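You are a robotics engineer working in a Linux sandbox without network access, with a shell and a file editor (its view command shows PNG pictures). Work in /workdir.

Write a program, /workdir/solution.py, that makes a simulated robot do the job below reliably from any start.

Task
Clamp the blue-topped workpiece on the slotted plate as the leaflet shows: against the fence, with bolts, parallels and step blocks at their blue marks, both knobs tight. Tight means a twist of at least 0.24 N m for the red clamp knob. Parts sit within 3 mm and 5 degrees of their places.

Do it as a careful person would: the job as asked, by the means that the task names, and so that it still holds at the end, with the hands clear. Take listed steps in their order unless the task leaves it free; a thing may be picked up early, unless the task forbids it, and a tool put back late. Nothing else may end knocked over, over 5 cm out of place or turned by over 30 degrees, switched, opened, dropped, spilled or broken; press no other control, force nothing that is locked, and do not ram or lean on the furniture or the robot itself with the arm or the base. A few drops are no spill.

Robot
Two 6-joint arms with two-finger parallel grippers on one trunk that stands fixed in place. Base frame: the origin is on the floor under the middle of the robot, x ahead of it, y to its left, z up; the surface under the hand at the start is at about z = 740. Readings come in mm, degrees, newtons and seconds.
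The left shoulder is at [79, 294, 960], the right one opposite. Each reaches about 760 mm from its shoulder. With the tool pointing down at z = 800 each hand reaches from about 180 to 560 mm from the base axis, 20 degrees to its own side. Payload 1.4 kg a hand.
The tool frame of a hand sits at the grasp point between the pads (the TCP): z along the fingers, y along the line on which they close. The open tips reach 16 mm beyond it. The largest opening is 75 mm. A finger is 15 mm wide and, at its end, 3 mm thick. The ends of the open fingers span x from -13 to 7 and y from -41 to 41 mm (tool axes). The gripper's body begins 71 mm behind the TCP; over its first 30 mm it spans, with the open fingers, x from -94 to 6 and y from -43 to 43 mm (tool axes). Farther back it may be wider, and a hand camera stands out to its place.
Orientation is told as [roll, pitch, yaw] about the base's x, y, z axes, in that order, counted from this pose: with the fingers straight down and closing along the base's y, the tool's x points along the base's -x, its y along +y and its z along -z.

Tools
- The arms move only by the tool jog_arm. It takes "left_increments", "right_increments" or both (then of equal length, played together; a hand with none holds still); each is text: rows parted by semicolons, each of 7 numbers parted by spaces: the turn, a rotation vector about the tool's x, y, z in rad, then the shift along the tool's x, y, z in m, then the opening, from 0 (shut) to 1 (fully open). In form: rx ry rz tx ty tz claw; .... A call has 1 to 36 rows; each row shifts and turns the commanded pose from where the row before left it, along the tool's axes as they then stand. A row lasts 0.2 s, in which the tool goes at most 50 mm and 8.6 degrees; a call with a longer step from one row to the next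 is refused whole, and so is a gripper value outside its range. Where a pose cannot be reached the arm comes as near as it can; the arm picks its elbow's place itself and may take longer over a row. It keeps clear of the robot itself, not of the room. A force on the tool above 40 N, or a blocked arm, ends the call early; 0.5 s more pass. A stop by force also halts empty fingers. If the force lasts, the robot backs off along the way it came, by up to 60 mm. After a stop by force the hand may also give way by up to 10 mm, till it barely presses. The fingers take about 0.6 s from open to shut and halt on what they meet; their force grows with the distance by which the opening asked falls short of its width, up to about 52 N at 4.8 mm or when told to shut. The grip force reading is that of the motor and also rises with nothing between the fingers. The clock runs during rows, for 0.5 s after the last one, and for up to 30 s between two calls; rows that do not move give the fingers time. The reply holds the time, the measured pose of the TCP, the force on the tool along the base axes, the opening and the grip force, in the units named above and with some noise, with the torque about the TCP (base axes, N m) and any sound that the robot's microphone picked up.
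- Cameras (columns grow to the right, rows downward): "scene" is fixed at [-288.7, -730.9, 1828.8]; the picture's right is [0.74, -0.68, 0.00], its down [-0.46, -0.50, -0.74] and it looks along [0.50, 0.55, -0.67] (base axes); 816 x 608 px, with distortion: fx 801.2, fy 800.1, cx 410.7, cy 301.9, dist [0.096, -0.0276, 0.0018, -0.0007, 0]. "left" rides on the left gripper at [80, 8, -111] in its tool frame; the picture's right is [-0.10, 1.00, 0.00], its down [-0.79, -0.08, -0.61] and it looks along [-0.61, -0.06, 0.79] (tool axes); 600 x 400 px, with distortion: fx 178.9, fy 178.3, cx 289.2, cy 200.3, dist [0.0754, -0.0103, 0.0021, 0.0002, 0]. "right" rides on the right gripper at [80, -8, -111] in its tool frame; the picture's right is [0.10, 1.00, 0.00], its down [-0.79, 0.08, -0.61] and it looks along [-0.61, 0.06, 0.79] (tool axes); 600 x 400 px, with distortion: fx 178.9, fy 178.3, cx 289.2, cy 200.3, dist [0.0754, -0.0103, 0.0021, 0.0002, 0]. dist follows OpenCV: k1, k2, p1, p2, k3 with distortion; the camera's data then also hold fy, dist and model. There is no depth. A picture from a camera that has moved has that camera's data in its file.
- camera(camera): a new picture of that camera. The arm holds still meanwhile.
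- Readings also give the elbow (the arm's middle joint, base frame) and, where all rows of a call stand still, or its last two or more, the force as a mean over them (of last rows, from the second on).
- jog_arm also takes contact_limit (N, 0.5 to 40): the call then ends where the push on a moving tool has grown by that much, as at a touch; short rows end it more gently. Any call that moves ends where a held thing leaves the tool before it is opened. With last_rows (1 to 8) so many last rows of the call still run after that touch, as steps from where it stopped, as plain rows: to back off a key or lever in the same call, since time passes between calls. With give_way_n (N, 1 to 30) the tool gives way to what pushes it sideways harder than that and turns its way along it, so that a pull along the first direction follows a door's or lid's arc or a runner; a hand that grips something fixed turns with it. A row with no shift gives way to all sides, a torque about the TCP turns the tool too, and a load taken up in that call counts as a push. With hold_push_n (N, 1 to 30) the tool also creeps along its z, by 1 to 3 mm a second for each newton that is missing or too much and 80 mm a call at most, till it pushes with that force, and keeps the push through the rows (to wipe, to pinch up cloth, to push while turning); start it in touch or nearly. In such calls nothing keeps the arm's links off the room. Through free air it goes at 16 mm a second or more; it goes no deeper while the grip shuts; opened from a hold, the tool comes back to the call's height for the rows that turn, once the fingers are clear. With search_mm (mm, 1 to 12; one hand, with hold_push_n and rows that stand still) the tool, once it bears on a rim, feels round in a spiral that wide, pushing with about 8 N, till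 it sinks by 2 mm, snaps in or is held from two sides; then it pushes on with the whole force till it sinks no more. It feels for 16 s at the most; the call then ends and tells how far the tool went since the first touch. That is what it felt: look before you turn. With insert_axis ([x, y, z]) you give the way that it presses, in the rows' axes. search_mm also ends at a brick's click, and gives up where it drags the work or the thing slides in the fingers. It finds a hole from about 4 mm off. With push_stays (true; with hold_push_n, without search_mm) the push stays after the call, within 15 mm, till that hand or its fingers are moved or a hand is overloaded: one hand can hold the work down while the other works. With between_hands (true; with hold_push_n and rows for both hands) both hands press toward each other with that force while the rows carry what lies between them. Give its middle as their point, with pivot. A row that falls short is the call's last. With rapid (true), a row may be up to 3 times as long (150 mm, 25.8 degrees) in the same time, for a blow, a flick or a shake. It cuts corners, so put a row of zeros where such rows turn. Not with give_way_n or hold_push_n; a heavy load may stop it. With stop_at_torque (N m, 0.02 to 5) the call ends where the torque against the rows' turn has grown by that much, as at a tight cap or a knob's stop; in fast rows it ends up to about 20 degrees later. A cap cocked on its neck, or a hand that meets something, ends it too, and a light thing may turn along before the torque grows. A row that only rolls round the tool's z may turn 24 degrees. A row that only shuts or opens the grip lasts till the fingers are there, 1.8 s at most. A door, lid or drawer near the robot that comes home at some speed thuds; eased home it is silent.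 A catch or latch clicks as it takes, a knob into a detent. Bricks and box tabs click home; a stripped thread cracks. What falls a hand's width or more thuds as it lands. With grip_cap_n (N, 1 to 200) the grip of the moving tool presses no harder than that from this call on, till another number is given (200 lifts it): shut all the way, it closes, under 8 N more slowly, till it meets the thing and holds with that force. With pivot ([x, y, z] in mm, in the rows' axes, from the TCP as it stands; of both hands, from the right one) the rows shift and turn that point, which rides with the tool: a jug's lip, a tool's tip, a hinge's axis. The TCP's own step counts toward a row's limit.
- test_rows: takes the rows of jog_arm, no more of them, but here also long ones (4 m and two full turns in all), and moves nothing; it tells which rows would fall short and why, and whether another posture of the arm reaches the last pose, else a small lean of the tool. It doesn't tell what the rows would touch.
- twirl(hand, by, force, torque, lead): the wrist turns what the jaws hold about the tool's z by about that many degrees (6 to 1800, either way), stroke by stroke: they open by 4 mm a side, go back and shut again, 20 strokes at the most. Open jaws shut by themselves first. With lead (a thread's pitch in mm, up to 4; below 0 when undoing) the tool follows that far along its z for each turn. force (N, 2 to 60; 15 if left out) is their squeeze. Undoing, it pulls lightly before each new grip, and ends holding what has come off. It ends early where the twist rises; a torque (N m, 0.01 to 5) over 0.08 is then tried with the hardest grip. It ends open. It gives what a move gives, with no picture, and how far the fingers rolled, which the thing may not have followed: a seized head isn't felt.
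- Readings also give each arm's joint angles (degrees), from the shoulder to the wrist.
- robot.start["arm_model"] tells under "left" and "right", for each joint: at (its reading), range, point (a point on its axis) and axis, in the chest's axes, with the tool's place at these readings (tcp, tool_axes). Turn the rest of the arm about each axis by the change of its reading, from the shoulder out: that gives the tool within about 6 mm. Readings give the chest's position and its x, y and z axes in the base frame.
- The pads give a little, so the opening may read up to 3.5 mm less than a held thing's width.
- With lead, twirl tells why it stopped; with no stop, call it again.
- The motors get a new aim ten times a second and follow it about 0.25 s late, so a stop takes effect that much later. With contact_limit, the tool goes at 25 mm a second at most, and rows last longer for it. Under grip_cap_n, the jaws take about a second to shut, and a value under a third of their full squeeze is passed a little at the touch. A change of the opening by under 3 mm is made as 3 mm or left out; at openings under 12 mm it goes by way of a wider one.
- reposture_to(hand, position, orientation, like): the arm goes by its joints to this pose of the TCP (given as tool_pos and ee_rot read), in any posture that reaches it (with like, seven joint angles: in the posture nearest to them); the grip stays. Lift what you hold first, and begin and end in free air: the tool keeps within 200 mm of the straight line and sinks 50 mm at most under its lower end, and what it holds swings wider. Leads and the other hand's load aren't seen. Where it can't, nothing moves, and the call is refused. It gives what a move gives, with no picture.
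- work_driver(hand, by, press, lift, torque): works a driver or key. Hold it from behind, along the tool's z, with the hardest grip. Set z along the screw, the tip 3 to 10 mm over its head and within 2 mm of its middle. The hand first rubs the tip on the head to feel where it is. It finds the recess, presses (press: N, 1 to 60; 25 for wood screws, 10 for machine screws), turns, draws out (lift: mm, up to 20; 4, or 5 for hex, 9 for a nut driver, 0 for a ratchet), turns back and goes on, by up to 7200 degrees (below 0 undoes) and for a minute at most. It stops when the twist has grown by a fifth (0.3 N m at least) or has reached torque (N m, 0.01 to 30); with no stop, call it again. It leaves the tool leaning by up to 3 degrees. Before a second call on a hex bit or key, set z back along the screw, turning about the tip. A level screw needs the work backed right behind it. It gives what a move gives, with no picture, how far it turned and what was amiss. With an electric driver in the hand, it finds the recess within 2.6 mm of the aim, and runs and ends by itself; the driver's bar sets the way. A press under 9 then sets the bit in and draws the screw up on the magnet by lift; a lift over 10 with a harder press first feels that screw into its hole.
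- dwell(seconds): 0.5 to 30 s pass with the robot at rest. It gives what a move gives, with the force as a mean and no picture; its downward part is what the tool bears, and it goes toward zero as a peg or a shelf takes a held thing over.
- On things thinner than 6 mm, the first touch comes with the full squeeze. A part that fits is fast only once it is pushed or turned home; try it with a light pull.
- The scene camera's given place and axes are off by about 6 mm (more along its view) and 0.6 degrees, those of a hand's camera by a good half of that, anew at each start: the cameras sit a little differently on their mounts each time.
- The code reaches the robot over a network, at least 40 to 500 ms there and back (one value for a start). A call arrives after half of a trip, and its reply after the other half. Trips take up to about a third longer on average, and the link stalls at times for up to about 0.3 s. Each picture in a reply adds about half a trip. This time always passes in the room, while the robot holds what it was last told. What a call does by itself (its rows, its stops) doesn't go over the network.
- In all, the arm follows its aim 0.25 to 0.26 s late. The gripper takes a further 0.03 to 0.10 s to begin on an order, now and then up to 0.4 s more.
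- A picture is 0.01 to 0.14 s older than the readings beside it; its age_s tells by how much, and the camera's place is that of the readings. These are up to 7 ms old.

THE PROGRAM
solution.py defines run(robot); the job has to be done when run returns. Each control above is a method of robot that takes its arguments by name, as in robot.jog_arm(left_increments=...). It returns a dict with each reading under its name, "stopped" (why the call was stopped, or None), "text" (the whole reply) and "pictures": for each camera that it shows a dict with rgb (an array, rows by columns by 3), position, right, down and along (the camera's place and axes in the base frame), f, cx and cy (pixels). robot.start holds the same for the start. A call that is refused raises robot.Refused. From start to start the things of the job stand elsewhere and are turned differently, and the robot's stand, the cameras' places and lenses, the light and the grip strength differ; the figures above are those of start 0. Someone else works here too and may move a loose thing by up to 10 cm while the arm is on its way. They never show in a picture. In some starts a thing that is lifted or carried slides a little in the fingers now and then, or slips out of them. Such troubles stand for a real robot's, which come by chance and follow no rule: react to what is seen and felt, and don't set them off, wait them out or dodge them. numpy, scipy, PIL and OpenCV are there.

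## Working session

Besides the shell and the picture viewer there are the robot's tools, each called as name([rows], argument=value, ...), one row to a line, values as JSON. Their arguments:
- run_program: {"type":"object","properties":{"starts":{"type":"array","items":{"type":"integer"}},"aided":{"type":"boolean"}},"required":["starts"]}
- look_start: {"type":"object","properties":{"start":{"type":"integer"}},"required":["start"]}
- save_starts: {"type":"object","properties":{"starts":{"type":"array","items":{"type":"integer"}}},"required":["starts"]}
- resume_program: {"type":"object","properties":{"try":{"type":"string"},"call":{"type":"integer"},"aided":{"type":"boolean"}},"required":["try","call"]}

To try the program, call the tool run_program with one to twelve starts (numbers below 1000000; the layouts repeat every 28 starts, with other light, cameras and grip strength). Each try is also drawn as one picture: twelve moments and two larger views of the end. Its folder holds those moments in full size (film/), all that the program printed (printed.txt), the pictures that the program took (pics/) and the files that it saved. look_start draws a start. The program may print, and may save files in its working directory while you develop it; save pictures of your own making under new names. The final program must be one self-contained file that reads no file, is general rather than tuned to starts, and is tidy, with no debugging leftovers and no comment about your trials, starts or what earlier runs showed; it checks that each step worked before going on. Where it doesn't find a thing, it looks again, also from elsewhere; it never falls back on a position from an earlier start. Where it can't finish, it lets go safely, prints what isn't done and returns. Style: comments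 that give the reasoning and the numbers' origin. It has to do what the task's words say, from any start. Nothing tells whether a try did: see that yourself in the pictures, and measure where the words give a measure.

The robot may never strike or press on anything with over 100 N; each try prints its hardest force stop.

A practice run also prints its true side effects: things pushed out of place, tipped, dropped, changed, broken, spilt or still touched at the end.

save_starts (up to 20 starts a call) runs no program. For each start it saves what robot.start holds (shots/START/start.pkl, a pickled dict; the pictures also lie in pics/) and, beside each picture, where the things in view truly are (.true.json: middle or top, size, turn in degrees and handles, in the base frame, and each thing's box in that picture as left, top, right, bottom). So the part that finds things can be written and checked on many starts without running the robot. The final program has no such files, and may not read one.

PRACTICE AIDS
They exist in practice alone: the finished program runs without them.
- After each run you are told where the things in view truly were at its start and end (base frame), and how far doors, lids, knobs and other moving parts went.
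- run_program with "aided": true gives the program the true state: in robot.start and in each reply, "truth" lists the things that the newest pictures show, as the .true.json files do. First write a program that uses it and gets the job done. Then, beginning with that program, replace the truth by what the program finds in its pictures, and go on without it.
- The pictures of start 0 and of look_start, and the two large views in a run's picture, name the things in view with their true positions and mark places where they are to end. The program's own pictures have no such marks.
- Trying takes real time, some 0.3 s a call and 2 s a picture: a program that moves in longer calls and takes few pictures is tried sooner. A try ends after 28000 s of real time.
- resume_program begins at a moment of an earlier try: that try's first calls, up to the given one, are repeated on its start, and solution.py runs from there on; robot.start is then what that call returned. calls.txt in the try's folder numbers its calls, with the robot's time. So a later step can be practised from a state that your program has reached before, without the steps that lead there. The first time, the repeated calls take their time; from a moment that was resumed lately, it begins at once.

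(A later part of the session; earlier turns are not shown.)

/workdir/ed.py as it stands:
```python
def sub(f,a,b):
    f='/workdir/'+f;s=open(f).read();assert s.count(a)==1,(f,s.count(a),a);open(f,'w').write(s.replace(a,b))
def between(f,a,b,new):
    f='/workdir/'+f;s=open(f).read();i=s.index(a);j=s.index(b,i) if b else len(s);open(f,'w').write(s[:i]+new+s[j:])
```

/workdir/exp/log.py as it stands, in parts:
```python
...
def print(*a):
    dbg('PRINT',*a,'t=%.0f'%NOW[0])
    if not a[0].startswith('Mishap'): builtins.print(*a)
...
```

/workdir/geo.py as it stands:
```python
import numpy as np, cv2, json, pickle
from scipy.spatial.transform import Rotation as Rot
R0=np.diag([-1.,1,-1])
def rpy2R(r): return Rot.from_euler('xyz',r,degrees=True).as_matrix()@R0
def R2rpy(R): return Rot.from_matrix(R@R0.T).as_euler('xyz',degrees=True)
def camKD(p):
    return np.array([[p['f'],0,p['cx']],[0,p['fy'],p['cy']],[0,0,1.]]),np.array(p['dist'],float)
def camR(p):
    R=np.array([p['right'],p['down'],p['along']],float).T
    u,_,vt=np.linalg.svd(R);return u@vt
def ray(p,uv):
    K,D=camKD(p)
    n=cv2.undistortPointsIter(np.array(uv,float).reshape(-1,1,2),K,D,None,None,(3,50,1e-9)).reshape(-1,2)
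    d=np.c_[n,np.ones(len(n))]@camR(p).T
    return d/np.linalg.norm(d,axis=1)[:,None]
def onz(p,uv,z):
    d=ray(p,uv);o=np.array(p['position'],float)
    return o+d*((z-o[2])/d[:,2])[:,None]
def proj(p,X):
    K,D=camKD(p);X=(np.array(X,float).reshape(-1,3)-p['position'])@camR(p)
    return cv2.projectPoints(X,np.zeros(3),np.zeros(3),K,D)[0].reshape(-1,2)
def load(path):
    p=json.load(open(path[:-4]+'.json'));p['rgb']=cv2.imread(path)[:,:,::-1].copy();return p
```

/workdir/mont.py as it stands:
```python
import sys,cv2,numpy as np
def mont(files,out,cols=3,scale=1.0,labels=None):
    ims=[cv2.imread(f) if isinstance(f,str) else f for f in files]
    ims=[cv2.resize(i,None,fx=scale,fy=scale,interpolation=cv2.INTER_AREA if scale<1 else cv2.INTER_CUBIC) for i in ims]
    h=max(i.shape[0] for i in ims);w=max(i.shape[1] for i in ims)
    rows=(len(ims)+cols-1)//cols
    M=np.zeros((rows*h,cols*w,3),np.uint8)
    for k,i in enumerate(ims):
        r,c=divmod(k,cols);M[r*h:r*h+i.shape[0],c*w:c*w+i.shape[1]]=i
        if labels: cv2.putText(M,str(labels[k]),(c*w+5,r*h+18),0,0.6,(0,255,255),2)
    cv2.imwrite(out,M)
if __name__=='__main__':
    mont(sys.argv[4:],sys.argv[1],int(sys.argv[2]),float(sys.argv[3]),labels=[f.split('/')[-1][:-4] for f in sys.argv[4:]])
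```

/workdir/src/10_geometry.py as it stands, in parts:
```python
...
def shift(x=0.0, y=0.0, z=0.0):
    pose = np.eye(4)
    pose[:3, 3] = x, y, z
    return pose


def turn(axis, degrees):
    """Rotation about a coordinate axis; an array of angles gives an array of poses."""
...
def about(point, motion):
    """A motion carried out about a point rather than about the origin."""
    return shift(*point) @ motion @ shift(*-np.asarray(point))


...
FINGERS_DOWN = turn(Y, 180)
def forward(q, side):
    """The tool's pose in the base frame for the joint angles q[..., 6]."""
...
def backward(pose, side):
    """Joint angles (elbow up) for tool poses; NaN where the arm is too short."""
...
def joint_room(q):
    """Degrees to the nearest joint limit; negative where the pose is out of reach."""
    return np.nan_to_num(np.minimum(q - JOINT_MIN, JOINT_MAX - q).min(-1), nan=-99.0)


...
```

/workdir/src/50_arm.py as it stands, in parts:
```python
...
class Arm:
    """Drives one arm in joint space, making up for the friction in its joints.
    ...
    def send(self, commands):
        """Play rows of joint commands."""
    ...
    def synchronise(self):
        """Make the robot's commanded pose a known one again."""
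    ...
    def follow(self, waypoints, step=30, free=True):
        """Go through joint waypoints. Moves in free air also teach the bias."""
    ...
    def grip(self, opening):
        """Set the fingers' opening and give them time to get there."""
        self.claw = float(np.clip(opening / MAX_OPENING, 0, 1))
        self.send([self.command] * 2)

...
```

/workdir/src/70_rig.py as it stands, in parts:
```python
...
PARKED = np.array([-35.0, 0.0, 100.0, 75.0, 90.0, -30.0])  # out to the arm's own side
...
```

```bash
cd /workdir; cat > drift2.py <<'E'
from dev import *
run=sys.argv[1];side=int(sys.argv[2]);t0,t1=map(float,sys.argv[3:5])
L=pickle.load(open(f'/workdir/runs/{run}/log.pkl','rb'));Q=L['q']
R=Q[(Q[:,1]==side)&(Q[:,0]>=t0)&(Q[:,0]<=t1)]
prev=None
for r in R:
    lag=r[2:8]-r[8:14];a=forward(r[2:8],side);b=forward(r[8:14],side)
    if prev is not None and abs(r[8:14]-prev[8:14]).max()>float(sys.argv[5]):
        print('%5.0f'%r[0],'q',r[8:14].round().astype(int),'lag',lag.round(1),'xyz',(a-b)[:3,3].round(1),'F',r[14:17].round(),'w %.0f'%r[20], 'dir',np.sign(r[8:14]-prev[8:14]).astype(int))
    prev=r
E
python drift2.py 027_start24 1 0 1520 12 | cut -c1-170 | awk 'NR%2==0' | head -90
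```

```text
   13 q [47 27 89 41 96 17] lag [ 0.4 -1.1  0.8 -1.  -0.2 -0.4] xyz [-1.8 -3.   5.1] F [ 5. -5.  1.] w 75 dir [ 1 -1  1 -1 -1 -1]
   19 q [ 38  48  54  69 100  69] lag [-0.2  0.9 -0.8  0.5  0.7  0.5] xyz [ 3.   2.5 -4.1] F [-7.  6. -2.] w 75 dir [-1  1 -1  1  1  1]
   24 q [48 28 97 50 91 49] lag [-0.1  0.5  0.8 -0.6 -0.4  0.5] xyz [-2.2  1.9 -6.4] F [-1.  0.  2.] w 75 dir [-1  1 -1  1 -1  1]
   29 q [-2 28 98 50 91 44] lag [-0.4  0.7 -0.6  0.4  0.4  0.4] xyz [ 0.6  3.3 -2. ] F [-6. -1. -1.] w 75 dir [-1  1 -1  1  1  1]
   35 q [ 20  61  41  73  91 111] lag [ 0.1 -1.4  0.8 -0.5 -0.2  0.4] xyz [ 0.9 -1.9  9.4] F [11. -4.  1.] w 75 dir [ 1  1 -1  1 -1  1]
  289 q [ 21   6 135  31  61 -82] lag [ 0.   0.4  0.3  0.1 -0.6 -0.8] xyz [-3.3 -0.7 -2.5] F [0. 2. 2.] w 75 dir [ 1  1  1 -1 -1 -1]
  298 q [ 22  -4 150   9  83 -18] lag [-0.5 -0.4  0.3  0.5 -0.6 -0.6] xyz [-2.3  1.9  0. ] F [ 3. -3. -2.] w 26 dir [-1 -1  1  1 -1 -1]
  313 q [ 52  35  92  35 108  51] lag [ 0.3  0.1  0.8 -0.9  0.8  0.1] xyz [-0.6  0.8 -3.5] F [-1.  2.  0.] w 9 dir [ 1  1 -1  1  1  1]
  362 q [ -3  24 112  18  70 -42] lag [-0.2 -0.8  0.4 -0.1 -0.5 -0.4] xyz [-0.4  0.6  3.7] F [ 6.  1. -1.] w 26 dir [-1 -1  1 -1 -1 -1]
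  378 q [ -1  20 121  13  92   4] lag [-0.1 -1.1 -0.8  0.2  0.3  0.1] xyz [ 7.   1.7 10.5] F [ 0. -1. -4.] w 9 dir [ 1 -1 -1  1  1  1]
  416 q [ 10  -4 146  30 111  86] lag [-0.2 -1.   0.8  0.5  0.4  0.6] xyz [-4.4  2.8  0.5] F [ 3. -3. -1.] w 26 dir [-1 -1  1  1  1  1]
  432 q [ -2   2 145  30  92  61] lag [-0.4  0.4  0.3 -0.4  0.3 -0.2] xyz [-1.7  2.2 -2.5] F [ 2. -1.  1.] w 66 dir [-1  1 -1  1  1  1]
  447 q [ 48  51  54  70  90 -40] lag [ 0.3 -0.4  0.8 -0.4  0.1 -0.5] xyz [-1.6 -0.4  0.1] F [-5.  6. -2.] w 50 dir [ 1  1 -1  1 -1 -1]
  503 q [ 16  38  93  23 111  43] lag [ 0.1  0.4 -0.3  0.1  0.8  0.4] xyz [ 0.5  0.7 -1.8] F [-5.  2.  0.] w 75 dir [ 1  1 -1  1  1  1]
  531 q [ 51  56  47  62  81 -37] lag [ 0.  -3.4  2.4 -2.1  0.3  0.2] xyz [ 2.8 -2.3 18.4] F [ 5. -7. -2.] w 25 dir [ 1  1 -1  1  1  1]
  560 q [ 5 54 63 15 94  5] lag [ 0.   0.8  1.5 -0.8  0.   0.1] xyz [ -5.5   0.2 -16.2] F [0. 0. 2.] w 41 dir [-1 -1  1 -1  1  1]
  570 q [ 5 58 58 30 96 10] lag [ 0.1 -1.2  0.8 -0.7  0.2  0.3] xyz [ 1.7 -1.1  8.5] F [ 9.  1. -0.] w 41 dir [ 1 -1  1 -1  1  1]
  603 q [-35  -1 101  75  90 -30] lag [-0.7 -0.7  0.5  0.1  0.2 -0.2] xyz [-4.7  1.3  1. ] F [3. 2. 1.] w 42 dir [-1 -1  1  1  1  1]
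  641 q [ 40  35  86  54  89 -49] lag [-0.3 -0.1  0.1  0.5  0.2 -0.7] xyz [0.1 4.  0.1] F [ 0. -1. -1.] w 25 dir [-1 -1 -1  1 -1 -1]
  700 q [  3  37  90  38  63 -68] lag [ 0.   0.8 -0.5 -0.6 -0.5 -0.6] xyz [ 3.8 -1.6 -3. ] F [-5.  1.  0.] w 42 dir [ 1  1 -1 -1 -1 -1]
  710 q [ 4 54 64 58 91 22] lag [-0.4  0.7 -0.5  0.3 -0.3 -0. ] xyz [-0.3  1.9 -3.2] F [-8.  1. -0.] w 39 dir [-1  1 -1  1 -1  1]
  738 q [ 60  18 120   7  98  15] lag [ 0.2 -1.2  1.3 -1.2  0.2 -0.8] xyz [-0.9  0.8  3.4] F [ 3. -4. -1.] w 40 dir [ 1 -1  1 -1  1 -1]
  751 q [-34  -1 101  75  90 -30] lag [-0.8 -0.6 -0.6  0.3  0.3 -0.2] xyz [-2.3  3.8  5.2] F [ 1. -1. -2.] w 40 dir [-1 -1 -1  1  1  1]
  808 q [ 30  53  64  59 101  92] lag [-0.1  0.1  0.8 -0.5 -0.2  0.4] xyz [-1.5  1.5 -3.9] F [-4.  3.  0.] w 40 dir [-1  1 -1  1 -1  1]
  816 q [ -4   8 136   3  82 -15] lag [-0.6 -0.7  0.8 -0.8 -0.6 -0.5] xyz [-0.7  2.2  1.3] F [ 4.  0. -1.] w 40 dir [-1 -1  1 -1 -1 -1]
  835 q [  10   13  133   27   99 -112] lag [-0.2 -1.3 -0.3 -0.2  0.3 -0.3] xyz [6.1 1.  8.3] F [-1.  0. -4.] w 24 dir [-1 -1 -1  1  1 -1]
  886 q [ 42  33  89  43  74 -60] lag [-0.5 -1.8  2.  -1.2 -0.8 -0.6] xyz [-1.   2.8  4.5] F [ 4. -5.  1.] w 40 dir [-1 -1  1 -1 -1 -1]
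  897 q [ 42  33  89  44  73 -61] lag [ 0.2 -1.6  1.3 -0.1 -0.6 -0.3] xyz [-5.2  0.6  5.1] F [ 4. -4. -0.] w 40 dir [ 1 -1  1  1 -1 -1]
  911 q [ 41  33  89  39  76 -45] lag [ 0.1 -2.   1.9 -0.1 -0.6 -0.7] xyz [-6.1  2.4  5.5] F [ 4. -3. -1.] w 40 dir [ 1 -1  1  1 -1 -1]
 1024 q [ 37  40  84  36 103  38] lag [ 0.3 -0.2  0.9 -1.1  0.2  0.3] xyz [-1.5 -1.8 -2.2] F [ 0.  0. -1.] w 40 dir [ 1  1 -1 -1  1  1]
 1034 q [-34  -1 101  75  90 -29] lag [-1.2 -0.8  0.9 -0.4  0.1 -0.5] xyz [-5.6  3.6 -0.5] F [5. 2. 2.] w 40 dir [-1 -1  1  1  1  1]
 1086 q [ 43  35  87  50  72 -75] lag [ 0.1 -1.9  1.9 -0.3 -0.7 -0.3] xyz [-6.4  1.9  4.9] F [ 3. -2. -1.] w 40 dir [ 1 -1  1  1 -1 -1]
 1167 q [ 50  17 124  15 113  48] lag [-0.2 -0.4  1.6 -1.1  0.2 -0. ] xyz [-2.2  5.4 -3.4] F [ 0. -1.  2.] w 40 dir [ 1  1  1 -1  1  1]
 1176 q [ 48  17 123  25  80 -41] lag [-0.2 -0.1 -0.   0.2  0.5  0.7] xyz [1.2 2.2 0.5] F [-2.  4.  1.] w 46 dir [-1  1 -1  1  1  1]
 1188 q [ 61  29 123  34 108 -56] lag [ 0.3 -0.   1.4 -0.9  0.6 -0.1] xyz [-2.5  5.2 -2.5] F [2. 1. 1.] w 29 dir [ 1  1  1  1  1 -1]
 1206 q [ 41  10 133  23 119  70] lag [-0.4 -0.5  0.4  0.   0.4  0.2] xyz [1.  3.8 1.2] F [-4.  3. -0.] w 47 dir [-1  1 -1  1  1  1]
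 1228 q [ 47  47  60  55  86 -18] lag [ 0.1 -0.7  2.9 -1.7  0.2 -0.6] xyz [-3.5  3.8 -7.8] F [1. 0. 3.] w 30 dir [ 1  1 -1  1  1 -1]
 1274 q [46 54 55 61 96 48] lag [ 0.3 -0.9  1.5 -1.5 -0.4 -0.3] xyz [-1.9 -3.4  1.5] F [-10.  10.   1.] w 30 dir [ 1  1 -1 -1 -1 -1]
 1276 q [48 56 52 60 91  4] lag [ 0.4 -1.1  1.7 -1.6 -0.3 -0.3] xyz [-2.1 -3.7  1.6] F [-10.  12.   0.] w 30 dir [ 1  1 -1 -1 -1 -1]
 1279 q [ 49  55  53  61  86 -39] lag [ 0.4 -2.7  3.1 -1.  -0.2 -0.2] xyz [-6.   1.   8.7] F [ 10. -10.  -0.] w 30 dir [ 1 -1  1  1 -1 -1]
 1282 q [ 50  52  58  64  83 -83] lag [ 0.4 -2.6  2.5 -0.5 -0.2 -0.4] xyz [-5.6  0.9 10.1] F [ 6. -6. -0.] w 30 dir [ 1 -1  1  1 -1 -1]
 1291 q [46 53 56 64 98 70] lag [-0.2 -2.5  2.8 -1.2  0.4  0.6] xyz [-0.2  3.8  8.3] F [ 1. -1. -2.] w 48 dir [-1  1 -1 -1  1  1]
 1297 q [47 56 52 61 94 26] lag [ 0.4 -1.5  2.1 -2.2 -0.4 -0.5] xyz [-1.5 -4.5  3.1] F [-4.  4. -1.] w 30 dir [ 1  1 -1 -1 -1 -1]
 1300 q [ 49  55  53  60  88 -17] lag [ 0.3 -2.8  2.9 -1.8 -0.5 -0.5] xyz [-2.7 -2.1 10.2] F [ 2. -2. -0.] w 30 dir [ 1 -1  1 -1 -1 -1]
 1303 q [ 50  54  56  63  84 -61] lag [ 0.4 -2.9  2.7 -1.  -0.1 -0.3] xyz [-4.3 -0.4 11.8] F [ 4. -5. -0.] w 30 dir [ 1 -1  1  1 -1 -1]
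 1306 q [  50   52   59   67   83 -106] lag [ 0.2 -3.   2.9 -1.4  0.4 -0.3] xyz [-1.5  1.3 12.1] F [ 4. -4.  0.] w 30 dir [-1 -1  1  1  1 -1]
 1318 q [46 54 54 62 96 48] lag [ 0.3 -1.6  2.1 -2.7 -0.2 -0.3] xyz [ 0.8 -5.6  4.4] F [-5.  6. -3.] w 30 dir [ 1  1 -1 -1 -1 -1]
 1321 q [48 56 52 60 91  5] lag [ 0.3 -1.6  2.2 -2.6 -0.4 -0.4] xyz [ 0.2 -5.2  3.4] F [-8. 10. -2.] w 30 dir [ 1  1 -1 -1 -1 -1]
 1324 q [ 49  55  53  62  85 -38] lag [ 0.4 -3.4  3.7 -2.3  0.2 -0.7] xyz [-2.4 -1.5 11.7] F [ 4. -6. -1.] w 30 dir [ 1 -1  1  1 -1 -1]
 1327 q [ 50  53  57  65  82 -83] lag [ 0.3 -3.1  3.  -2.2  0.1 -0.7] xyz [-1.2 -2.7 12.1] F [ 7. -8. -1.] w 30 dir [ 1 -1  1  1 -1 -1]
 1336 q [45 53 55 63 97 70] lag [-0.1 -3.   4.  -1.9  0.3  0.4] xyz [-2.   4.6  7.3] F [ 5. -6.  0.] w 48 dir [-1  1 -1 -1  1  1]
 1345 q [47 55 52 61 93 26] lag [ 0.5 -1.1  3.4 -2.7  0.  -0.5] xyz [-4.4 -0.8 -5.8] F [-5.  7. -0.] w 30 dir [ 1  1 -1 -1 -1 -1]
 1347 q [ 49  55  51  61  87 -17] lag [ 0.3 -1.2  3.7 -3.   0.8 -0.8] xyz [-1.   1.4 -6.3] F [-6.  7.  1.] w 30 dir [ 1 -1  1  1 -1 -1]
 1350 q [ 50  53  54  64  83 -61] lag [ 0.2 -2.6  4.3 -3.7  0.8 -0.6] xyz [ 1.2 -0.3  2.8] F [ 1. -2.  2.] w 30 dir [ 1 -1  1  1 -1 -1]
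 1353 q [  50   51   58   69   83 -106] lag [-0.1 -2.3  3.7 -4.1  0.8 -0.9] xyz [ 5.  -1.6  3.5] F [ 4. -4.  2.] w 30 dir [-1 -1  1  1  1 -1]
 1367 q [46 54 55 61 96 48] lag [ 0.4 -2.4  4.2 -3.9 -0.3 -0.3] xyz [-2.5 -3.8  1.9] F [ 2. -1.  1.] w 30 dir [ 1 -1 -1 -1 -1 -1]
 1370 q [48 55 53 59 91  5] lag [ 0.3 -1.7  3.5 -3.8 -0.3 -0.6] xyz [-0.1 -4.4 -0.9] F [-4.  3. -0.] w 30 dir [ 1  1 -1 -1 -1 -1]
 1373 q [ 49  54  54  60  85 -38] lag [ 0.3 -2.9  4.  -2.7  0.2 -0.9] xyz [-1.8 -0.2  6.3] F [ 0.  0. -2.] w 30 dir [ 1 -1  1  1 -1 -1]
 1376 q [ 50  53  56  65  82 -83] lag [ 0.2 -3.   4.2 -3.5  0.2 -0.6] xyz [ 0.  -1.6  7. ] F [ 9. -9.  1.] w 30 dir [ 1 -1  1  1 -1 -1]
 1385 q [46 54 54 63 98 70] lag [-0.1 -3.3  4.8 -2.3  0.2  0.2] xyz [-3.2  5.4  6.1] F [ 0. -1. -2.] w 48 dir [-1  1 -1 -1  1  1]
 1391 q [47 54 53 59 93 26] lag [ 0.3 -1.1  4.8 -3.9 -0.1 -0.4] xyz [ -4.5   0.6 -12. ] F [-5.  7.  3.] w 30 dir [ 1  1 -1 -1 -1 -1]
 1394 q [ 49  54  52  60  87 -17] lag [ 0.1 -1.2  5.2 -3.7  1.  -1.1] xyz [ -1.5   6.  -13.3] F [-1.  2.  4.] w 30 dir [ 1  1 -1  1 -1 -1]
 1397 q [ 50  52  55  64  82 -61] lag [ 0.1 -2.1  4.9 -4.4  1.7 -0.8] xyz [ 3.5  2.6 -3.7] F [-5.  2.  2.] w 30 dir [ 1 -1  1  1 -1 -1]
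 1400 q [  50   51   58   69   83 -105] lag [-0.3 -1.7  4.1 -5.1  1.  -1.4] xyz [ 8.  -1.3 -2.6] F [ 4. -8.  5.] w 30 dir [-1 -1  1  1  1 -1]
 1413 q [46 52 55 60 96 48] lag [ 0.4 -2.   5.4 -4.1 -0.1 -0.6] xyz [-5.7  0.8 -7.6] F [ 1. -0.  3.] w 29 dir [ 1 -1  1 -1 -1 -1]
 1416 q [48 54 52 59 90  5] lag [ 0.2 -0.9  5.3 -4.3  0.4 -0.6] xyz [ -3.2   3.  -15.7] F [-6.  7.  3.] w 29 dir [ 1  1 -1  1 -1 -1]
 1419 q [ 49  53  53  62  84 -38] lag [ 0.1 -1.4  5.8 -4.1  1.7 -1.2] xyz [ -0.7   7.8 -13.8] F [-0. -0.  6.] w 29 dir [ 1 -1  1  1 -1 -1]
 1422 q [ 50  51  56  66  81 -83] lag [-0.2 -1.7  4.9 -5.   1.8 -1. ] xyz [ 7.   2.9 -5.9] F [-1. -0.  4.] w 29 dir [ 1 -1  1  1 -1 -1]
 1431 q [46 54 54 63 97 70] lag [-0.2 -3.5  5.2 -2.5  0.5  0.1] xyz [-2.3  7.4  5.7] F [ 7. -8.  0.] w 48 dir [-1  1 -1 -1  1  1]
 1438 q [47 53 54 58 93 26] lag [ 0.2 -1.2  4.8 -3.7  0.3 -0.7] xyz [ -3.6   2.9 -11.5] F [-7.  6.  1.] w 29 dir [ 1  1 -1 -1 -1 -1]
 1441 q [ 49  54  52  59  86 -17] lag [ 0.1 -1.   4.8 -3.4  1.3 -1.2] xyz [ -1.1   6.3 -13. ] F [-0. -0.  3.] w 29 dir [ 1  1 -1  1 -1 -1]
 1444 q [ 50  53  54  64  81 -60] lag [-0.3 -2.   5.  -4.5  2.  -1.4] xyz [ 7.4  5.5 -4.2] F [ 4. -7.  4.] w 29 dir [ 1 -1  1  1 -1 -1]
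 1447 q [  50   51   57   70   82 -105] lag [-0.5 -2.4  5.3 -6.1  1.9 -1.4] xyz [11.3  2.1 -2. ] F [ 2. -5.  4.] w 29 dir [-1 -1  1  1  1 -1]
 1460 q [46 52 56 59 96 48] lag [ 0.4 -2.2  5.1 -3.4 -0.1 -0.6] xyz [-6.6  2.1 -4.7] F [ 5. -6.  3.] w 29 dir [ 1 -1  1 -1 -1 -1]
 1463 q [48 54 53 58 90  5] lag [ 0.3 -1.   4.8 -3.4  0.7 -0.8] xyz [ -4.1   4.7 -13. ] F [-7.  7.  1.] w 29 dir [ 1  1 -1  1 -1 -1]
 1466 q [ 49  54  52  62  83 -38] lag [-0.1 -1.7  5.1 -4.2  1.8 -1.3] xyz [ 4.   5.7 -7.8] F [-5.  6.  1.] w 29 dir [ 1 -1  1  1 -1 -1]
 1469 q [ 50  52  56  66  81 -83] lag [-0.3 -2.5  5.4 -5.3  2.  -0.7] xyz [ 8.   3.7 -2.1] F [-2.  1.  2.] w 29 dir [ 1 -1  1  1 -1 -1]
 1478 q [46 54 53 63 98 70] lag [-0.2 -3.6  5.4 -2.6  0.2  0.4] xyz [-3.6  6.9  5. ] F [ 6. -5.  1.] w 48 dir [-1  1 -1 -1  1  1]
 1485 q [47 53 53 57 93 26] lag [ 0.3 -1.3  5.2 -2.5 -0.1 -0.6] xyz [ -9.6   6.5 -12.8] F [-8.  9.  0.] w 26 dir [ 1  1 -1 -1 -1 -1]
 1488 q [ 49  54  52  58  86 -17] lag [ 0.1 -1.1  5.6 -2.3  1.5 -0.9] xyz [ -5.6  13.2 -16.2] F [-6.  5.  2.] w 26 dir [ 1  1 -1  1 -1 -1]
 1491 q [ 50  53  54  63  81 -60] lag [-0.3 -1.9  5.2 -4.   2.6 -1.4] xyz [ 6.7  9.2 -6.2] F [ 3. -6.  4.] w 26 dir [ 1 -1  1  1 -1 -1]
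 1494 q [  50   51   58   69   81 -106] lag [-0.8 -2.1  5.1 -6.   2.9 -0.8] xyz [15.   6.5 -3.6] F [-6.  2.  2.] w 26 dir [-1 -1  1  1  1 -1]
```

```bash
cd /workdir; cat build.py; cat > exp/drift.py <<'E'
def run(robot):
    np.set_printoptions(precision=2,suppress=True,linewidth=200)
    arm=Arm(robot,'left')
    home=shift(430,-20,900)@turn(Z,20)@FINGERS_DOWN
    q0=backward(home,1);print(q0)
    arm.follow([q0],34)
    def measure(name):
        lags=[]
        for s in (1,-1,1,-1):
            arm.send([q0+3*s*np.array([1,-1,1,1,1,1]),*np.linspace(q0+3*s*np.array([1,-1,1,1,1,1]),q0,5),q0]);lags.append(q0-arm.q)
        lag=np.mean(lags,0);print(name,lag,(forward(q0,1)-forward(q0-lag,1))[:3,3],'t',arm.reply['time_s'])
    def sync():
        arm.synchronise();measure(' synced')
    measure('first');sync()
    c=home[:3,3]
    def pose(a): return backward(about(c,turn(Z,a))@home,1)
    sg=1 if joint_room(pose(150))>joint_room(pose(-150)) else -1
    print(pose(150*sg))
    for k in range(8):
        for a in range(0,150,15): arm.send([pose(sg*(a+7.5)),pose(sg*(a+15)),pose(sg*(a+15))])
        arm.send([pose(sg*a) for a in np.arange(142.5,-1,-7.5)])
    measure('strokes in bits');sync()
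    for k in range(8):
        arm.send([pose(sg*a) for a in np.arange(7.5,151,7.5)]);arm.send([pose(sg*a) for a in np.arange(142.5,-1,-7.5)])
    measure('whole strokes');sync()
    for k in range(60): arm.send([q0])
    measure('null');sync()
    for k in range(60): arm.send([q0+(k%2)*np.array([.3,.3,0,0,0,0])]*2)
    measure('trims');sync()
    for k in range(30): arm.send([q0+(k%2)*np.array([0,-4,8,-4,0,0])]*2)
    measure('radial');sync()
    for k in range(20): arm.grip(30+20*(k%2))
    measure('grips')
E
python build.py exp/drift.py
```

```text
import sys,glob
src=''.join(open(f).read() for f in sorted(glob.glob('/workdir/src/*.py')))
for f in sys.argv[1:]: src+='\n\n'+open(f).read()
compile(src,'solution.py','exec')
open('/workdir/solution.py','w').write(src)
```

run_program(starts=[24], aided=true)

```text
start 24: the program crashed; ended at 0 s after 0 calls; force stops 0; side effects: none; picture: runs/028_start24/film.png
truly, at the start (base frame, mm): stop fence middle [422.0, -184.0, 759.0], turned 85.0 degrees; blue-topped workpiece middle [266.0, 270.0, 750.0], turned -119.0 degrees; slot bolt middle [477.0, -254.0, 787.0], turned -88.0 degrees; short parallel middle [315.0, 187.0, 748.0], turned -133.0 degrees; tall step block middle [494.0, 196.0, 762.0], turned -96.0 degrees; strap clamp middle [385.0, 322.0, 745.0], turned 57.0 degrees; thick washer middle [328.0, -261.0, 759.0], turned -88.0 degrees; slot bolt middle [480.0, -322.0, 787.0], turned -88.0 degrees; short parallel middle [468.0, 308.0, 748.0], turned -86.0 degrees; tall step block middle [646.0, 264.0, 762.0], turned 6.0 degrees; strap clamp middle [513.0, 259.0, 745.0], turned -163.0 degrees; thick washer middle [330.0, -328.0, 759.0], turned -88.0 degrees; red clamp knob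 middle [275.0, -185.0, 750.0], turned -51.0 degrees; red clamp knob middle [233.0, -349.0, 758.0], turned 156.0 degrees; clamping kit board middle [369.0, -293.0, 752.0], turned -88.0 degrees; bearing cap middle [330.0, -405.0, 746.0], turned 0.0 degrees
truly, at the end (base frame, mm): stop fence middle [422.0, -184.0, 759.0], turned 85.0 degrees; blue-topped workpiece middle [266.0, 270.0, 750.0], turned -119.0 degrees; slot bolt middle [477.0, -254.0, 787.0], turned -88.0 degrees; short parallel middle [315.0, 187.0, 748.0], turned -133.0 degrees; tall step block middle [494.0, 196.0, 762.0], turned -96.0 degrees; strap clamp middle [385.0, 322.0, 745.0], turned 57.0 degrees; thick washer middle [328.0, -261.0, 759.0], turned -88.0 degrees; slot bolt middle [480.0, -322.0, 787.0], turned -88.0 degrees; short parallel middle [468.0, 308.0, 748.0], turned -86.0 degrees; tall step block middle [646.0, 264.0, 762.0], turned 6.0 degrees; strap clamp middle [513.0, 259.0, 745.0], turned -163.0 degrees; thick washer middle [330.0, -328.0, 759.0], turned -88.0 degrees; red clamp knob middle [275.0, -185.0, 750.0], turned -51.0 degrees; red clamp knob middle [233.0, -349.0, 758.0], turned 156.0 degrees; clamping kit board middle [369.0, -293.0, 752.0], turned -88.0 degrees; bearing cap middle [330.0, -405.0, 746.0], turned 0.0 degrees
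[36.55   nan   nan   nan 90.   56.55]
  r = _umath_linalg.det(a, signature=signature)
Traceback (most recent call last):
  File "solution.py", line 2521, in run
    arm.follow([q0],34)
    ~~~~~~~~~~^^^^^^^^^
  File "solution.py", line 1198, in follow
    commands = self.rows(waypoints, step)
  File "solution.py", line 1187, in rows
    moves = self.steps(np.linspace(start, goal, 9))
  File "solution.py", line 1150, in steps
    return untwist(inv(poses[:-1]) @ poses[1:])
  File "solution.py", line 44, in untwist
    angles = Rotation.from_matrix(pose[..., :3, :3]).as_rotvec(degrees=True)
             ~~~~~~~~~~~~~~~~~~~~^^^^^^^^^^^^^^^^^^^
  File "scipy/spatial/transform/_rotation.pyx", line 1159, in scipy.spatial.transform._rotation.Rotation.from_matrix
numpy.linalg.LinAlgError: SVD did not converge
```

```bash
cd /workdir; python - <<'E'
from dev import *
for q in [(50,35,55,80,92,65),(55,38,55,82,92,65),(55,40,55,80,92,65)]:
    print(forward(np.array(q,float),1)[:3,3])
home=forward(np.array((55,38,55,82,92,65.)),1);c=home[:3,3]
for a in range(0,151,30): print(backward(about(c,turn(Z,a))@home,1).round(),backward(about(c,turn(Z,-a))@home,1).round())
E
sed -i 's/    home=shift.*/    home=forward(np.array((55,38,55,82,92,65.)),1)/' exp/drift.py; python build.py exp/drift.py
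```

```text
[316.79 -58.99 995.11]
[280.4  -74.11 972.84]
[285.36 -81.2  958.36]
[55. 38. 55. 82. 92. 65.] [55. 38. 55. 82. 92. 65.]
[55. 33. 62. 81. 94. 95.] [56. 44. 45. 86. 89. 36.]
[ 57.  31.  67.  82.  95. 127.] [58. 50. 34. 91. 87.  8.]
[ 59.  30.  68.  85.  95. 160.] [ 60.  54.  26.  97.  85. -20.]
[  62.   32.   65.   88.   93. -168.] [ 62.  53.  28.  99.  85. -48.]
[  63.   36.   58.   91.   90. -136.] [ 63.  47.  39.  97.  85. -77.]
```

```bash
cd /workdir; python - <<'E'
from dev import *
home=forward(np.array((52,38,55,78,97,65.)),1);c=home[:3,3];print(c)
for a in range(0,151,30): print(backward(about(c,turn(Z,-a))@home,1).round())
home=forward(np.array((46,53,56,63,97,70.)),1);c=home[:3,3];print(c)
for a in range(0,151,30): print(backward(about(c,turn(Z,-a))@home,1).round())
home=shift(z=60)@home;c=home[:3,3];print(c)
for a in range(0,151,30): print(backward(about(c,turn(Z,-a))@home,1).round())
E
```

```text
[321.92 -66.59 971.3 ]
[52. 38. 55. 78. 97. 65.]
[52. 41. 51. 77. 92. 35.]
[52. 45. 43. 81. 86.  6.]
[ 53.  50.  33.  89.  81. -23.]
[ 55.  nan  nan  nan  79. -52.]
[ 56.  nan  nan  nan  79. -81.]
[393.16 -74.88 852.03]
[46. 53. 56. 63. 97. 70.]
[46. 56. 51. 63. 92. 40.]
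[46. 60. 42. 67. 87. 11.]
[ 47.  67.  30.  76.  82. -18.]
[ 49.  nan  nan  nan  80. -47.]
[ 50.  nan  nan  nan  80. -76.]
[393.16 -74.88 912.03]
[46. 54. 41. 77. 97. 70.]
[46. 58. 32. 79. 92. 40.]
[46. nan nan nan 87. 11.]
[ 47.  nan  nan  nan  82. -18.]
[ 49.  nan  nan  nan  80. -47.]
[ 50.  nan  nan  nan  80. -76.]
```

```bash
cd /workdir; python - <<'E'
import ed
ed.sub('exp/drift.py',"(55,38,55,82,92,65.)","(52,38,55,78,97,65.)")
ed.between('exp/drift.py',"    def pose(a)","    for k in range(8):\n        for a","    def pose(a): return q0+a/150*np.array([4,-2,3,4,-15,-170])\n    sg=1\n")
E
cat ed.py; sed -n 12,22p exp/drift.py; python build.py exp/drift.py
```

```text
def sub(f,a,b):
    f='/workdir/'+f;s=open(f).read();assert s.count(a)==1,(f,s.count(a),a);open(f,'w').write(s.replace(a,b))
def between(f,a,b,new):
    f='/workdir/'+f;s=open(f).read();i=s.index(a);j=s.index(b,i) if b else len(s);open(f,'w').write(s[:i]+new+s[j:])
    def sync():
        arm.synchronise();measure(' synced')
    measure('first');sync()
    c=home[:3,3]
    def pose(a): return q0+a/150*np.array([4,-2,3,4,-15,-170])
    sg=1
    for k in range(8):
        for a in range(0,150,15): arm.send([pose(sg*(a+7.5)),pose(sg*(a+15)),pose(sg*(a+15))])
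        arm.send([pose(sg*a) for a in np.arange(142.5,-1,-7.5)])
    measure('strokes in bits');sync()
    for k in range(8):
```

run_program(starts=[24], aided=true)

```text
start 24: the program crashed; ended at 3 s after 2 calls; force stops 0; side effects: none; picture: runs/029_start24/film.png
truly, at the start (base frame, mm): stop fence middle [422.0, -184.0, 759.0], turned 85.0 degrees; blue-topped workpiece middle [266.0, 270.0, 750.0], turned -119.0 degrees; slot bolt middle [477.0, -254.0, 787.0], turned -88.0 degrees; short parallel middle [315.0, 187.0, 748.0], turned -133.0 degrees; tall step block middle [494.0, 196.0, 762.0], turned -96.0 degrees; strap clamp middle [385.0, 322.0, 745.0], turned 57.0 degrees; thick washer middle [328.0, -261.0, 759.0], turned -88.0 degrees; slot bolt middle [480.0, -322.0, 787.0], turned -88.0 degrees; short parallel middle [468.0, 308.0, 748.0], turned -86.0 degrees; tall step block middle [646.0, 264.0, 762.0], turned 6.0 degrees; strap clamp middle [513.0, 259.0, 745.0], turned -163.0 degrees; thick washer middle [330.0, -328.0, 759.0], turned -88.0 degrees; red clamp knob middle [275.0, -185.0, 750.0], turned -51.0 degrees; red clamp knob middle [233.0, -349.0, 758.0], turned 156.0 degrees; clamping kit board middle [369.0, -293.0, 752.0], turned -88.0 degrees; bearing cap middle [330.0, -405.0, 746.0], turned 0.0 degrees
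truly, at the end (base frame, mm): stop fence middle [422.0, -184.0, 759.0], turned 85.0 degrees; blue-topped workpiece middle [266.0, 270.0, 750.0], turned -119.0 degrees; slot bolt middle [477.0, -254.0, 787.0], turned -88.0 degrees; short parallel middle [315.0, 187.0, 748.0], turned -133.0 degrees; tall step block middle [494.0, 196.0, 762.0], turned -96.0 degrees; strap clamp middle [385.0, 322.0, 745.0], turned 57.0 degrees; thick washer middle [328.0, -261.0, 759.0], turned -88.0 degrees; slot bolt middle [480.0, -322.0, 787.0], turned -88.0 degrees; short parallel middle [468.0, 308.0, 748.0], turned -86.0 degrees; tall step block middle [646.0, 264.0, 762.0], turned 6.0 degrees; strap clamp middle [513.0, 259.0, 745.0], turned -163.0 degrees; thick washer middle [330.0, -328.0, 759.0], turned -88.0 degrees; red clamp knob middle [275.0, -185.0, 750.0], turned -51.0 degrees; red clamp knob middle [233.0, -349.0, 758.0], turned 156.0 degrees; clamping kit board middle [369.0, -293.0, 752.0], turned -88.0 degrees; milling setup leaflet middle [653.0, -52.0, 873.0], turned -95.0 degrees
[52. 38. 55. 78. 97. 65.]
Traceback (most recent call last):
  File "solution.py", line 2521, in run
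    arm.follow([q0],34)
    ~~~~~~~~~~^^^^^^^^^
  File "solution.py", line 1203, in follow
    raise Mishap(f"the {self.name} arm fell short of its aim")
<run_path>.Mishap: the left arm fell short of its aim
```

```bash
cd /workdir; python - <<'E'
import ed
ed.sub('exp/drift.py',"    arm=Arm(robot,'left')\n","    arm=Arm(robot,'left');Arm(robot,'right').follow([PARKED],34)\n")
E
python build.py exp/drift.py
```

```text
(no output)
```

run_program(starts=[24], aided=true)

```text
start 24: the program ran to its end; ended at 625 s after 358 calls; force stops 0; side effects: none; picture: runs/030_start24/film.png
truly, at the start (base frame, mm): stop fence middle [422.0, -184.0, 759.0], turned 85.0 degrees; blue-topped workpiece middle [266.0, 270.0, 750.0], turned -119.0 degrees; slot bolt middle [477.0, -254.0, 787.0], turned -88.0 degrees; short parallel middle [315.0, 187.0, 748.0], turned -133.0 degrees; tall step block middle [494.0, 196.0, 762.0], turned -96.0 degrees; strap clamp middle [385.0, 322.0, 745.0], turned 57.0 degrees; thick washer middle [328.0, -261.0, 759.0], turned -88.0 degrees; slot bolt middle [480.0, -322.0, 787.0], turned -88.0 degrees; short parallel middle [468.0, 308.0, 748.0], turned -86.0 degrees; tall step block middle [646.0, 264.0, 762.0], turned 6.0 degrees; strap clamp middle [513.0, 259.0, 745.0], turned -163.0 degrees; thick washer middle [330.0, -328.0, 759.0], turned -88.0 degrees; red clamp knob middle [275.0, -185.0, 750.0], turned -51.0 degrees; red clamp knob middle [233.0, -349.0, 758.0], turned 156.0 degrees; clamping kit board middle [369.0, -293.0, 752.0], turned -88.0 degrees; bearing cap middle [330.0, -405.0, 746.0], turned 0.0 degrees
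truly, at the end (base frame, mm): stop fence middle [422.0, -184.0, 759.0], turned 85.0 degrees; blue-topped workpiece middle [266.0, 270.0, 750.0], turned -119.0 degrees; slot bolt middle [477.0, -254.0, 787.0], turned -88.0 degrees; short parallel middle [315.0, 187.0, 748.0], turned -133.0 degrees; tall step block middle [494.0, 196.0, 762.0], turned -96.0 degrees; strap clamp middle [385.0, 322.0, 745.0], turned 57.0 degrees; thick washer middle [328.0, -261.0, 759.0], turned -88.0 degrees; slot bolt middle [480.0, -322.0, 787.0], turned -88.0 degrees; short parallel middle [468.0, 308.0, 748.0], turned -86.0 degrees; tall step block middle [646.0, 264.0, 762.0], turned 6.0 degrees; strap clamp middle [513.0, 259.0, 745.0], turned -163.0 degrees; thick washer middle [330.0, -328.0, 759.0], turned -88.0 degrees; red clamp knob middle [275.0, -185.0, 750.0], turned -51.0 degrees; red clamp knob middle [233.0, -349.0, 758.0], turned 156.0 degrees; short gib strip middle [273.0, -536.0, 751.0], turned 0.0 degrees; long gib strip middle [323.0, -548.0, 751.0], turned 0.0 degrees
[52. 38. 55. 78. 97. 65.]
first [-0.06  0.01 -0.33 -0.09 -0.1  -0.05] [ 1.07 -1.05  1.52] t 12.9
 synced [-0.01  0.09 -0.38 -0.02  0.02 -0.07] [ 0.99 -0.99  1.14] t 21.8
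strokes in bits [ 0.1  -0.02 -0.13 -0.03 -0.07  0.07] [-0.41 -1.09  0.79] t 231.7
 synced [-0.03 -0.2   0.32 -0.34  0.05  0.08] [ 0.49 -0.09  0.11] t 240.5
whole strokes [ 0.18 -0.07 -0.04 -0.38  0.14  0.25] [ 0.29 -2.11  0.78] t 396.1
 synced [ 0.05 -0.1   0.03 -0.1   0.06  0.08] [ 0.05 -0.44  0.62] t 404.9
null [ 0.01 -0.17  0.13 -0.11 -0.04 -0.14] [-0.17 -0.01  0.74] t 460.5
 synced [ 0.01  0.01 -0.45  0.22 -0.04  0.02] [ 0.19 -0.63  1.99] t 469.3
trims [ 0.1   0.63 -1.43  0.69 -0.13  0.05] [ 0.34 -2.41  1.78] t 537.2
 synced [ 0.06 -0.26  0.05 -0.05 -0.   -0.03] [-0.38 -0.25  1.76] t 545.9
radial [-0.01 -0.29 -0.06 -0.09 -0.01 -0.08] [ 0.38 -0.34  2.5 ] t 583.9
 synced [-0.05 -0.11 -0.13 -0.02 -0.04 -0.19] [ 0.48 -0.11  1.39] t 592.7
grips [-0.01 -0.09 -0.05 -0.13  0.01 -0.03] [ 0.52 -0.45  0.92] t 624.8
```

```bash
cd /workdir; awk '/STEP washer 1/{f=1} f' runs/027_start25/dbg.txt | grep -v "!! send" | cut -c1-200 | head -64
```

```text
STEP washer 1
    snap 377 r t=1780 plate n=298 s=0.83 [-0.5  0.9 -1.1  0.   0.1  0.1]
    snap 378 r t=1786 plate n=202 s=0.63 [ 1.1 -1.   0.1 -0.1 -0.1 -0.1]
  review bolt (-0.3 42.2 -13.6 yaw -89.7 tilt 0.0) err [-0.3  0.2  0.4] yaw 0
    snap 379 r t=1790 plate n=0 s=0.00 UNLOCKED
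    snap 380 r t=1794 plate n=606 s=0.73 [ 0.3 -0.7 -0.1 -0.  -0.1 -0. ]
   sightings washer [379, 380] 0.00+0.06 [  39. -334.  -11.]
  inspect washer None  cpu 140
    snap 381 r t=1796 plate n=479 s=0.72 [ 0.1 -0.1 -0.3 -0.1 -0.1  0.1]
    snap 382 r t=1801 plate n=0 s=0.00 UNLOCKED
    snap 383 r t=1804 plate n=0 s=0.00 UNLOCKED
   sightings washer [381, 382, 383] -0.00+0.11 [  38. -336.  -10.] | 0.16+0.18 [ 165. -477.  -28.] | 0.00+0.06 [  34. -266.  -11.] | 0.08+0.19 [ 133. -475.  -26.]
    snap 384 r t=1807 plate n=0 s=0.00 UNLOCKED
    snap 385 r t=1812 plate n=580 s=0.72 [-0.2 -0.7 -0.3 -0.  -0.   0.1]
    snap 386 r t=1815 plate n=226 s=0.78 [ 1.  -0.9 -0.6 -0.1 -0.  -0.1]
   sightings washer [384, 385, 386] 0.25+0.29 [ 161. -474.  -30.] | 0.16+0.19 [ 148. -452.  -27.] | 0.22+0.27 [ 116. -485.  -16.] | 0.00+0.07 [  37. -266.  -11.]
    snap 387 l t=1824 plate n=452 s=0.85 [ 0.7  0.1  1.   0.  -0.1  0. ]
    snap 388 l t=1827 plate n=182 s=0.97 [ 0.1  1.1 -1.   0.2  0.   0. ]
    snap 389 l t=1830 plate n=434 s=0.95 [ 0.7  0.4  0.2  0.  -0.1 -0. ]
    snap 390 l t=1832 plate n=0 s=0.00 UNLOCKED
    snap 391 l t=1834 plate n=0 s=0.00 UNLOCKED
    snap 392 l t=1838 plate n=346 s=0.89 [-0.3 -0.3  0.5  0.   0.1 -0. ]
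    snap 393 r t=1850 plate n=304 s=0.86 [ 0.4  0.3  0.7  0.  -0.1  0. ]
    snap 394 r t=1852 plate n=310 s=0.78 [ 0.8 -1.6 -0.1 -0.2 -0.1 -0.1]
    snap 395 r t=1855 plate n=0 s=0.00 UNLOCKED
    snap 396 r t=1857 plate n=0 s=0.00 UNLOCKED
    snap 397 r t=1860 plate n=128 s=0.69 UNLOCKED
    snap 398 r t=1862 plate n=0 s=0.00 UNLOCKED
    snap 399 r t=1866 plate n=269 s=0.81 [ 1.2 -1.1  0.3 -0.1 -0.2 -0. ]
   sightings washer [397, 398, 399] 0.43+0.14 [ 34. -92.  -1.] | 0.37+0.13 [-33.   1.   0.] | 0.31+0.16 [-60.  93.   4.] | 0.28+0.19 [ 58. -79.   6.]
    snap 400 l t=1878 plate n=268 s=0.87 [ 0.4 -0.   1.4 -0.1 -0.2  0.1]
    snap 401 l t=1880 plate n=575 s=0.89 [ 0.1  1.1 -0.1  0.2 -0.   0. ]
    snap 402 l t=1883 plate n=320 s=0.95 [ 0.6  0.9 -0.6  0.1 -0.1 -0. ]
    snap 403 l t=1885 plate n=0 s=0.00 UNLOCKED
    snap 404 l t=1893 plate n=375 s=0.86 [-0.5 -1.3  0.3 -0.2 -0.  -0.1]
    snap 405 r t=1903 plate n=441 s=0.78 [-0.1 -0.1  0.2 -0.1 -0.   0.1]
    snap 406 r t=1906 plate n=125 s=0.87 UNLOCKED
    snap 407 r t=1908 plate n=45 s=0.85 UNLOCKED
    snap 408 r t=1910 plate n=0 s=0.00 UNLOCKED
    snap 409 r t=1913 plate n=158 s=0.83 [ 1.2 -1.1  0.1 -0.1 -0.2 -0.1]
   sightings washer [407, 408, 409] 0.54+0.16 [ 34. -93.   2.] | 0.37+0.10 [33. 92. -1.] | 0.35+0.09 [-33. -91.  -1.] | 0.19+0.25 [-59. -92.   2.]
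    snap 410 r t=1918 plate n=456 s=0.79 [-0.3 -0.4  0.3  0.1  0.1 -0. ]
    snap 411 r t=1922 plate n=124 s=0.90 UNLOCKED
   sightings washer [410, 411] 0.37+0.21 [ 57. -91.   0.] | 0.36+0.11 [ 32. -95.   1.]
  inspect washer None  cpu 150
PRINT Mishap: a washer was not found. t=1922
    snap 412 r t=1926 plate n=178 s=0.73 [ 0.4 -0.4 -0.1 -0.1 -0.   0. ]
    snap 413 r t=1929 plate n=296 s=0.77 [-0.1 -0.1 -0.1  0.   0.1 -0. ]
  review bolt (-0.3 42.3 -13.7 yaw -90.0 tilt 0.0) err [-0.3  0.3  0.3] yaw 0
    snap 414 l t=1940 plate n=474 s=0.86 [ 0.4  0.3  0.7  0.  -0.1  0.1]
    snap 415 l t=1943 plate n=203 s=0.97 [-0.2  1.2 -1.3  0.2  0.1 -0. ]
    snap 416 l t=1946 plate n=432 s=0.94 [ 0.7  0.4  0.2  0.  -0.1 -0. ]
    snap 417 l t=1948 plate n=0 s=0.00 UNLOCKED
    snap 418 l t=1950 plate n=0 s=0.00 UNLOCKED
    snap 419 l t=1954 plate n=321 s=0.89 [-0.4 -0.2  0.2  0.   0.1 -0. ]
    snap 420 r t=1965 plate n=393 s=0.87 [ 0.3 -0.5  0.  -0.1  0.  -0. ]
    snap 421 r t=1968 plate n=314 s=0.78 [ 0.5 -1.6 -0.4 -0.2 -0.  -0.1]
    snap 422 r t=1971 plate n=0 s=0.00 UNLOCKED
    snap 423 r t=1973 plate n=0 s=0.00 UNLOCKED
    snap 424 r t=1976 plate n=125 s=0.68 UNLOCKED
    snap 425 r t=1978 plate n=0 s=0.00 UNLOCKED
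    snap 426 r t=1981 plate n=271 s=0.80 [ 1.3 -1.2  0.5 -0.1 -0.2 -0.1]
   sightings washer [424, 425, 426] 0.47+0.11 [-33.  -4.   0.] | 0.39+0.10 [-60.  91.  -0.] | 0.33+0.14 [33. 94.  2.] | 0.27+0.19 [ 102. -463.  -25.]
    snap 427 l t=1993 plate n=261 s=0.88 [ 0.6  0.2  1.3 -0.1 -0.1  0.1]
```

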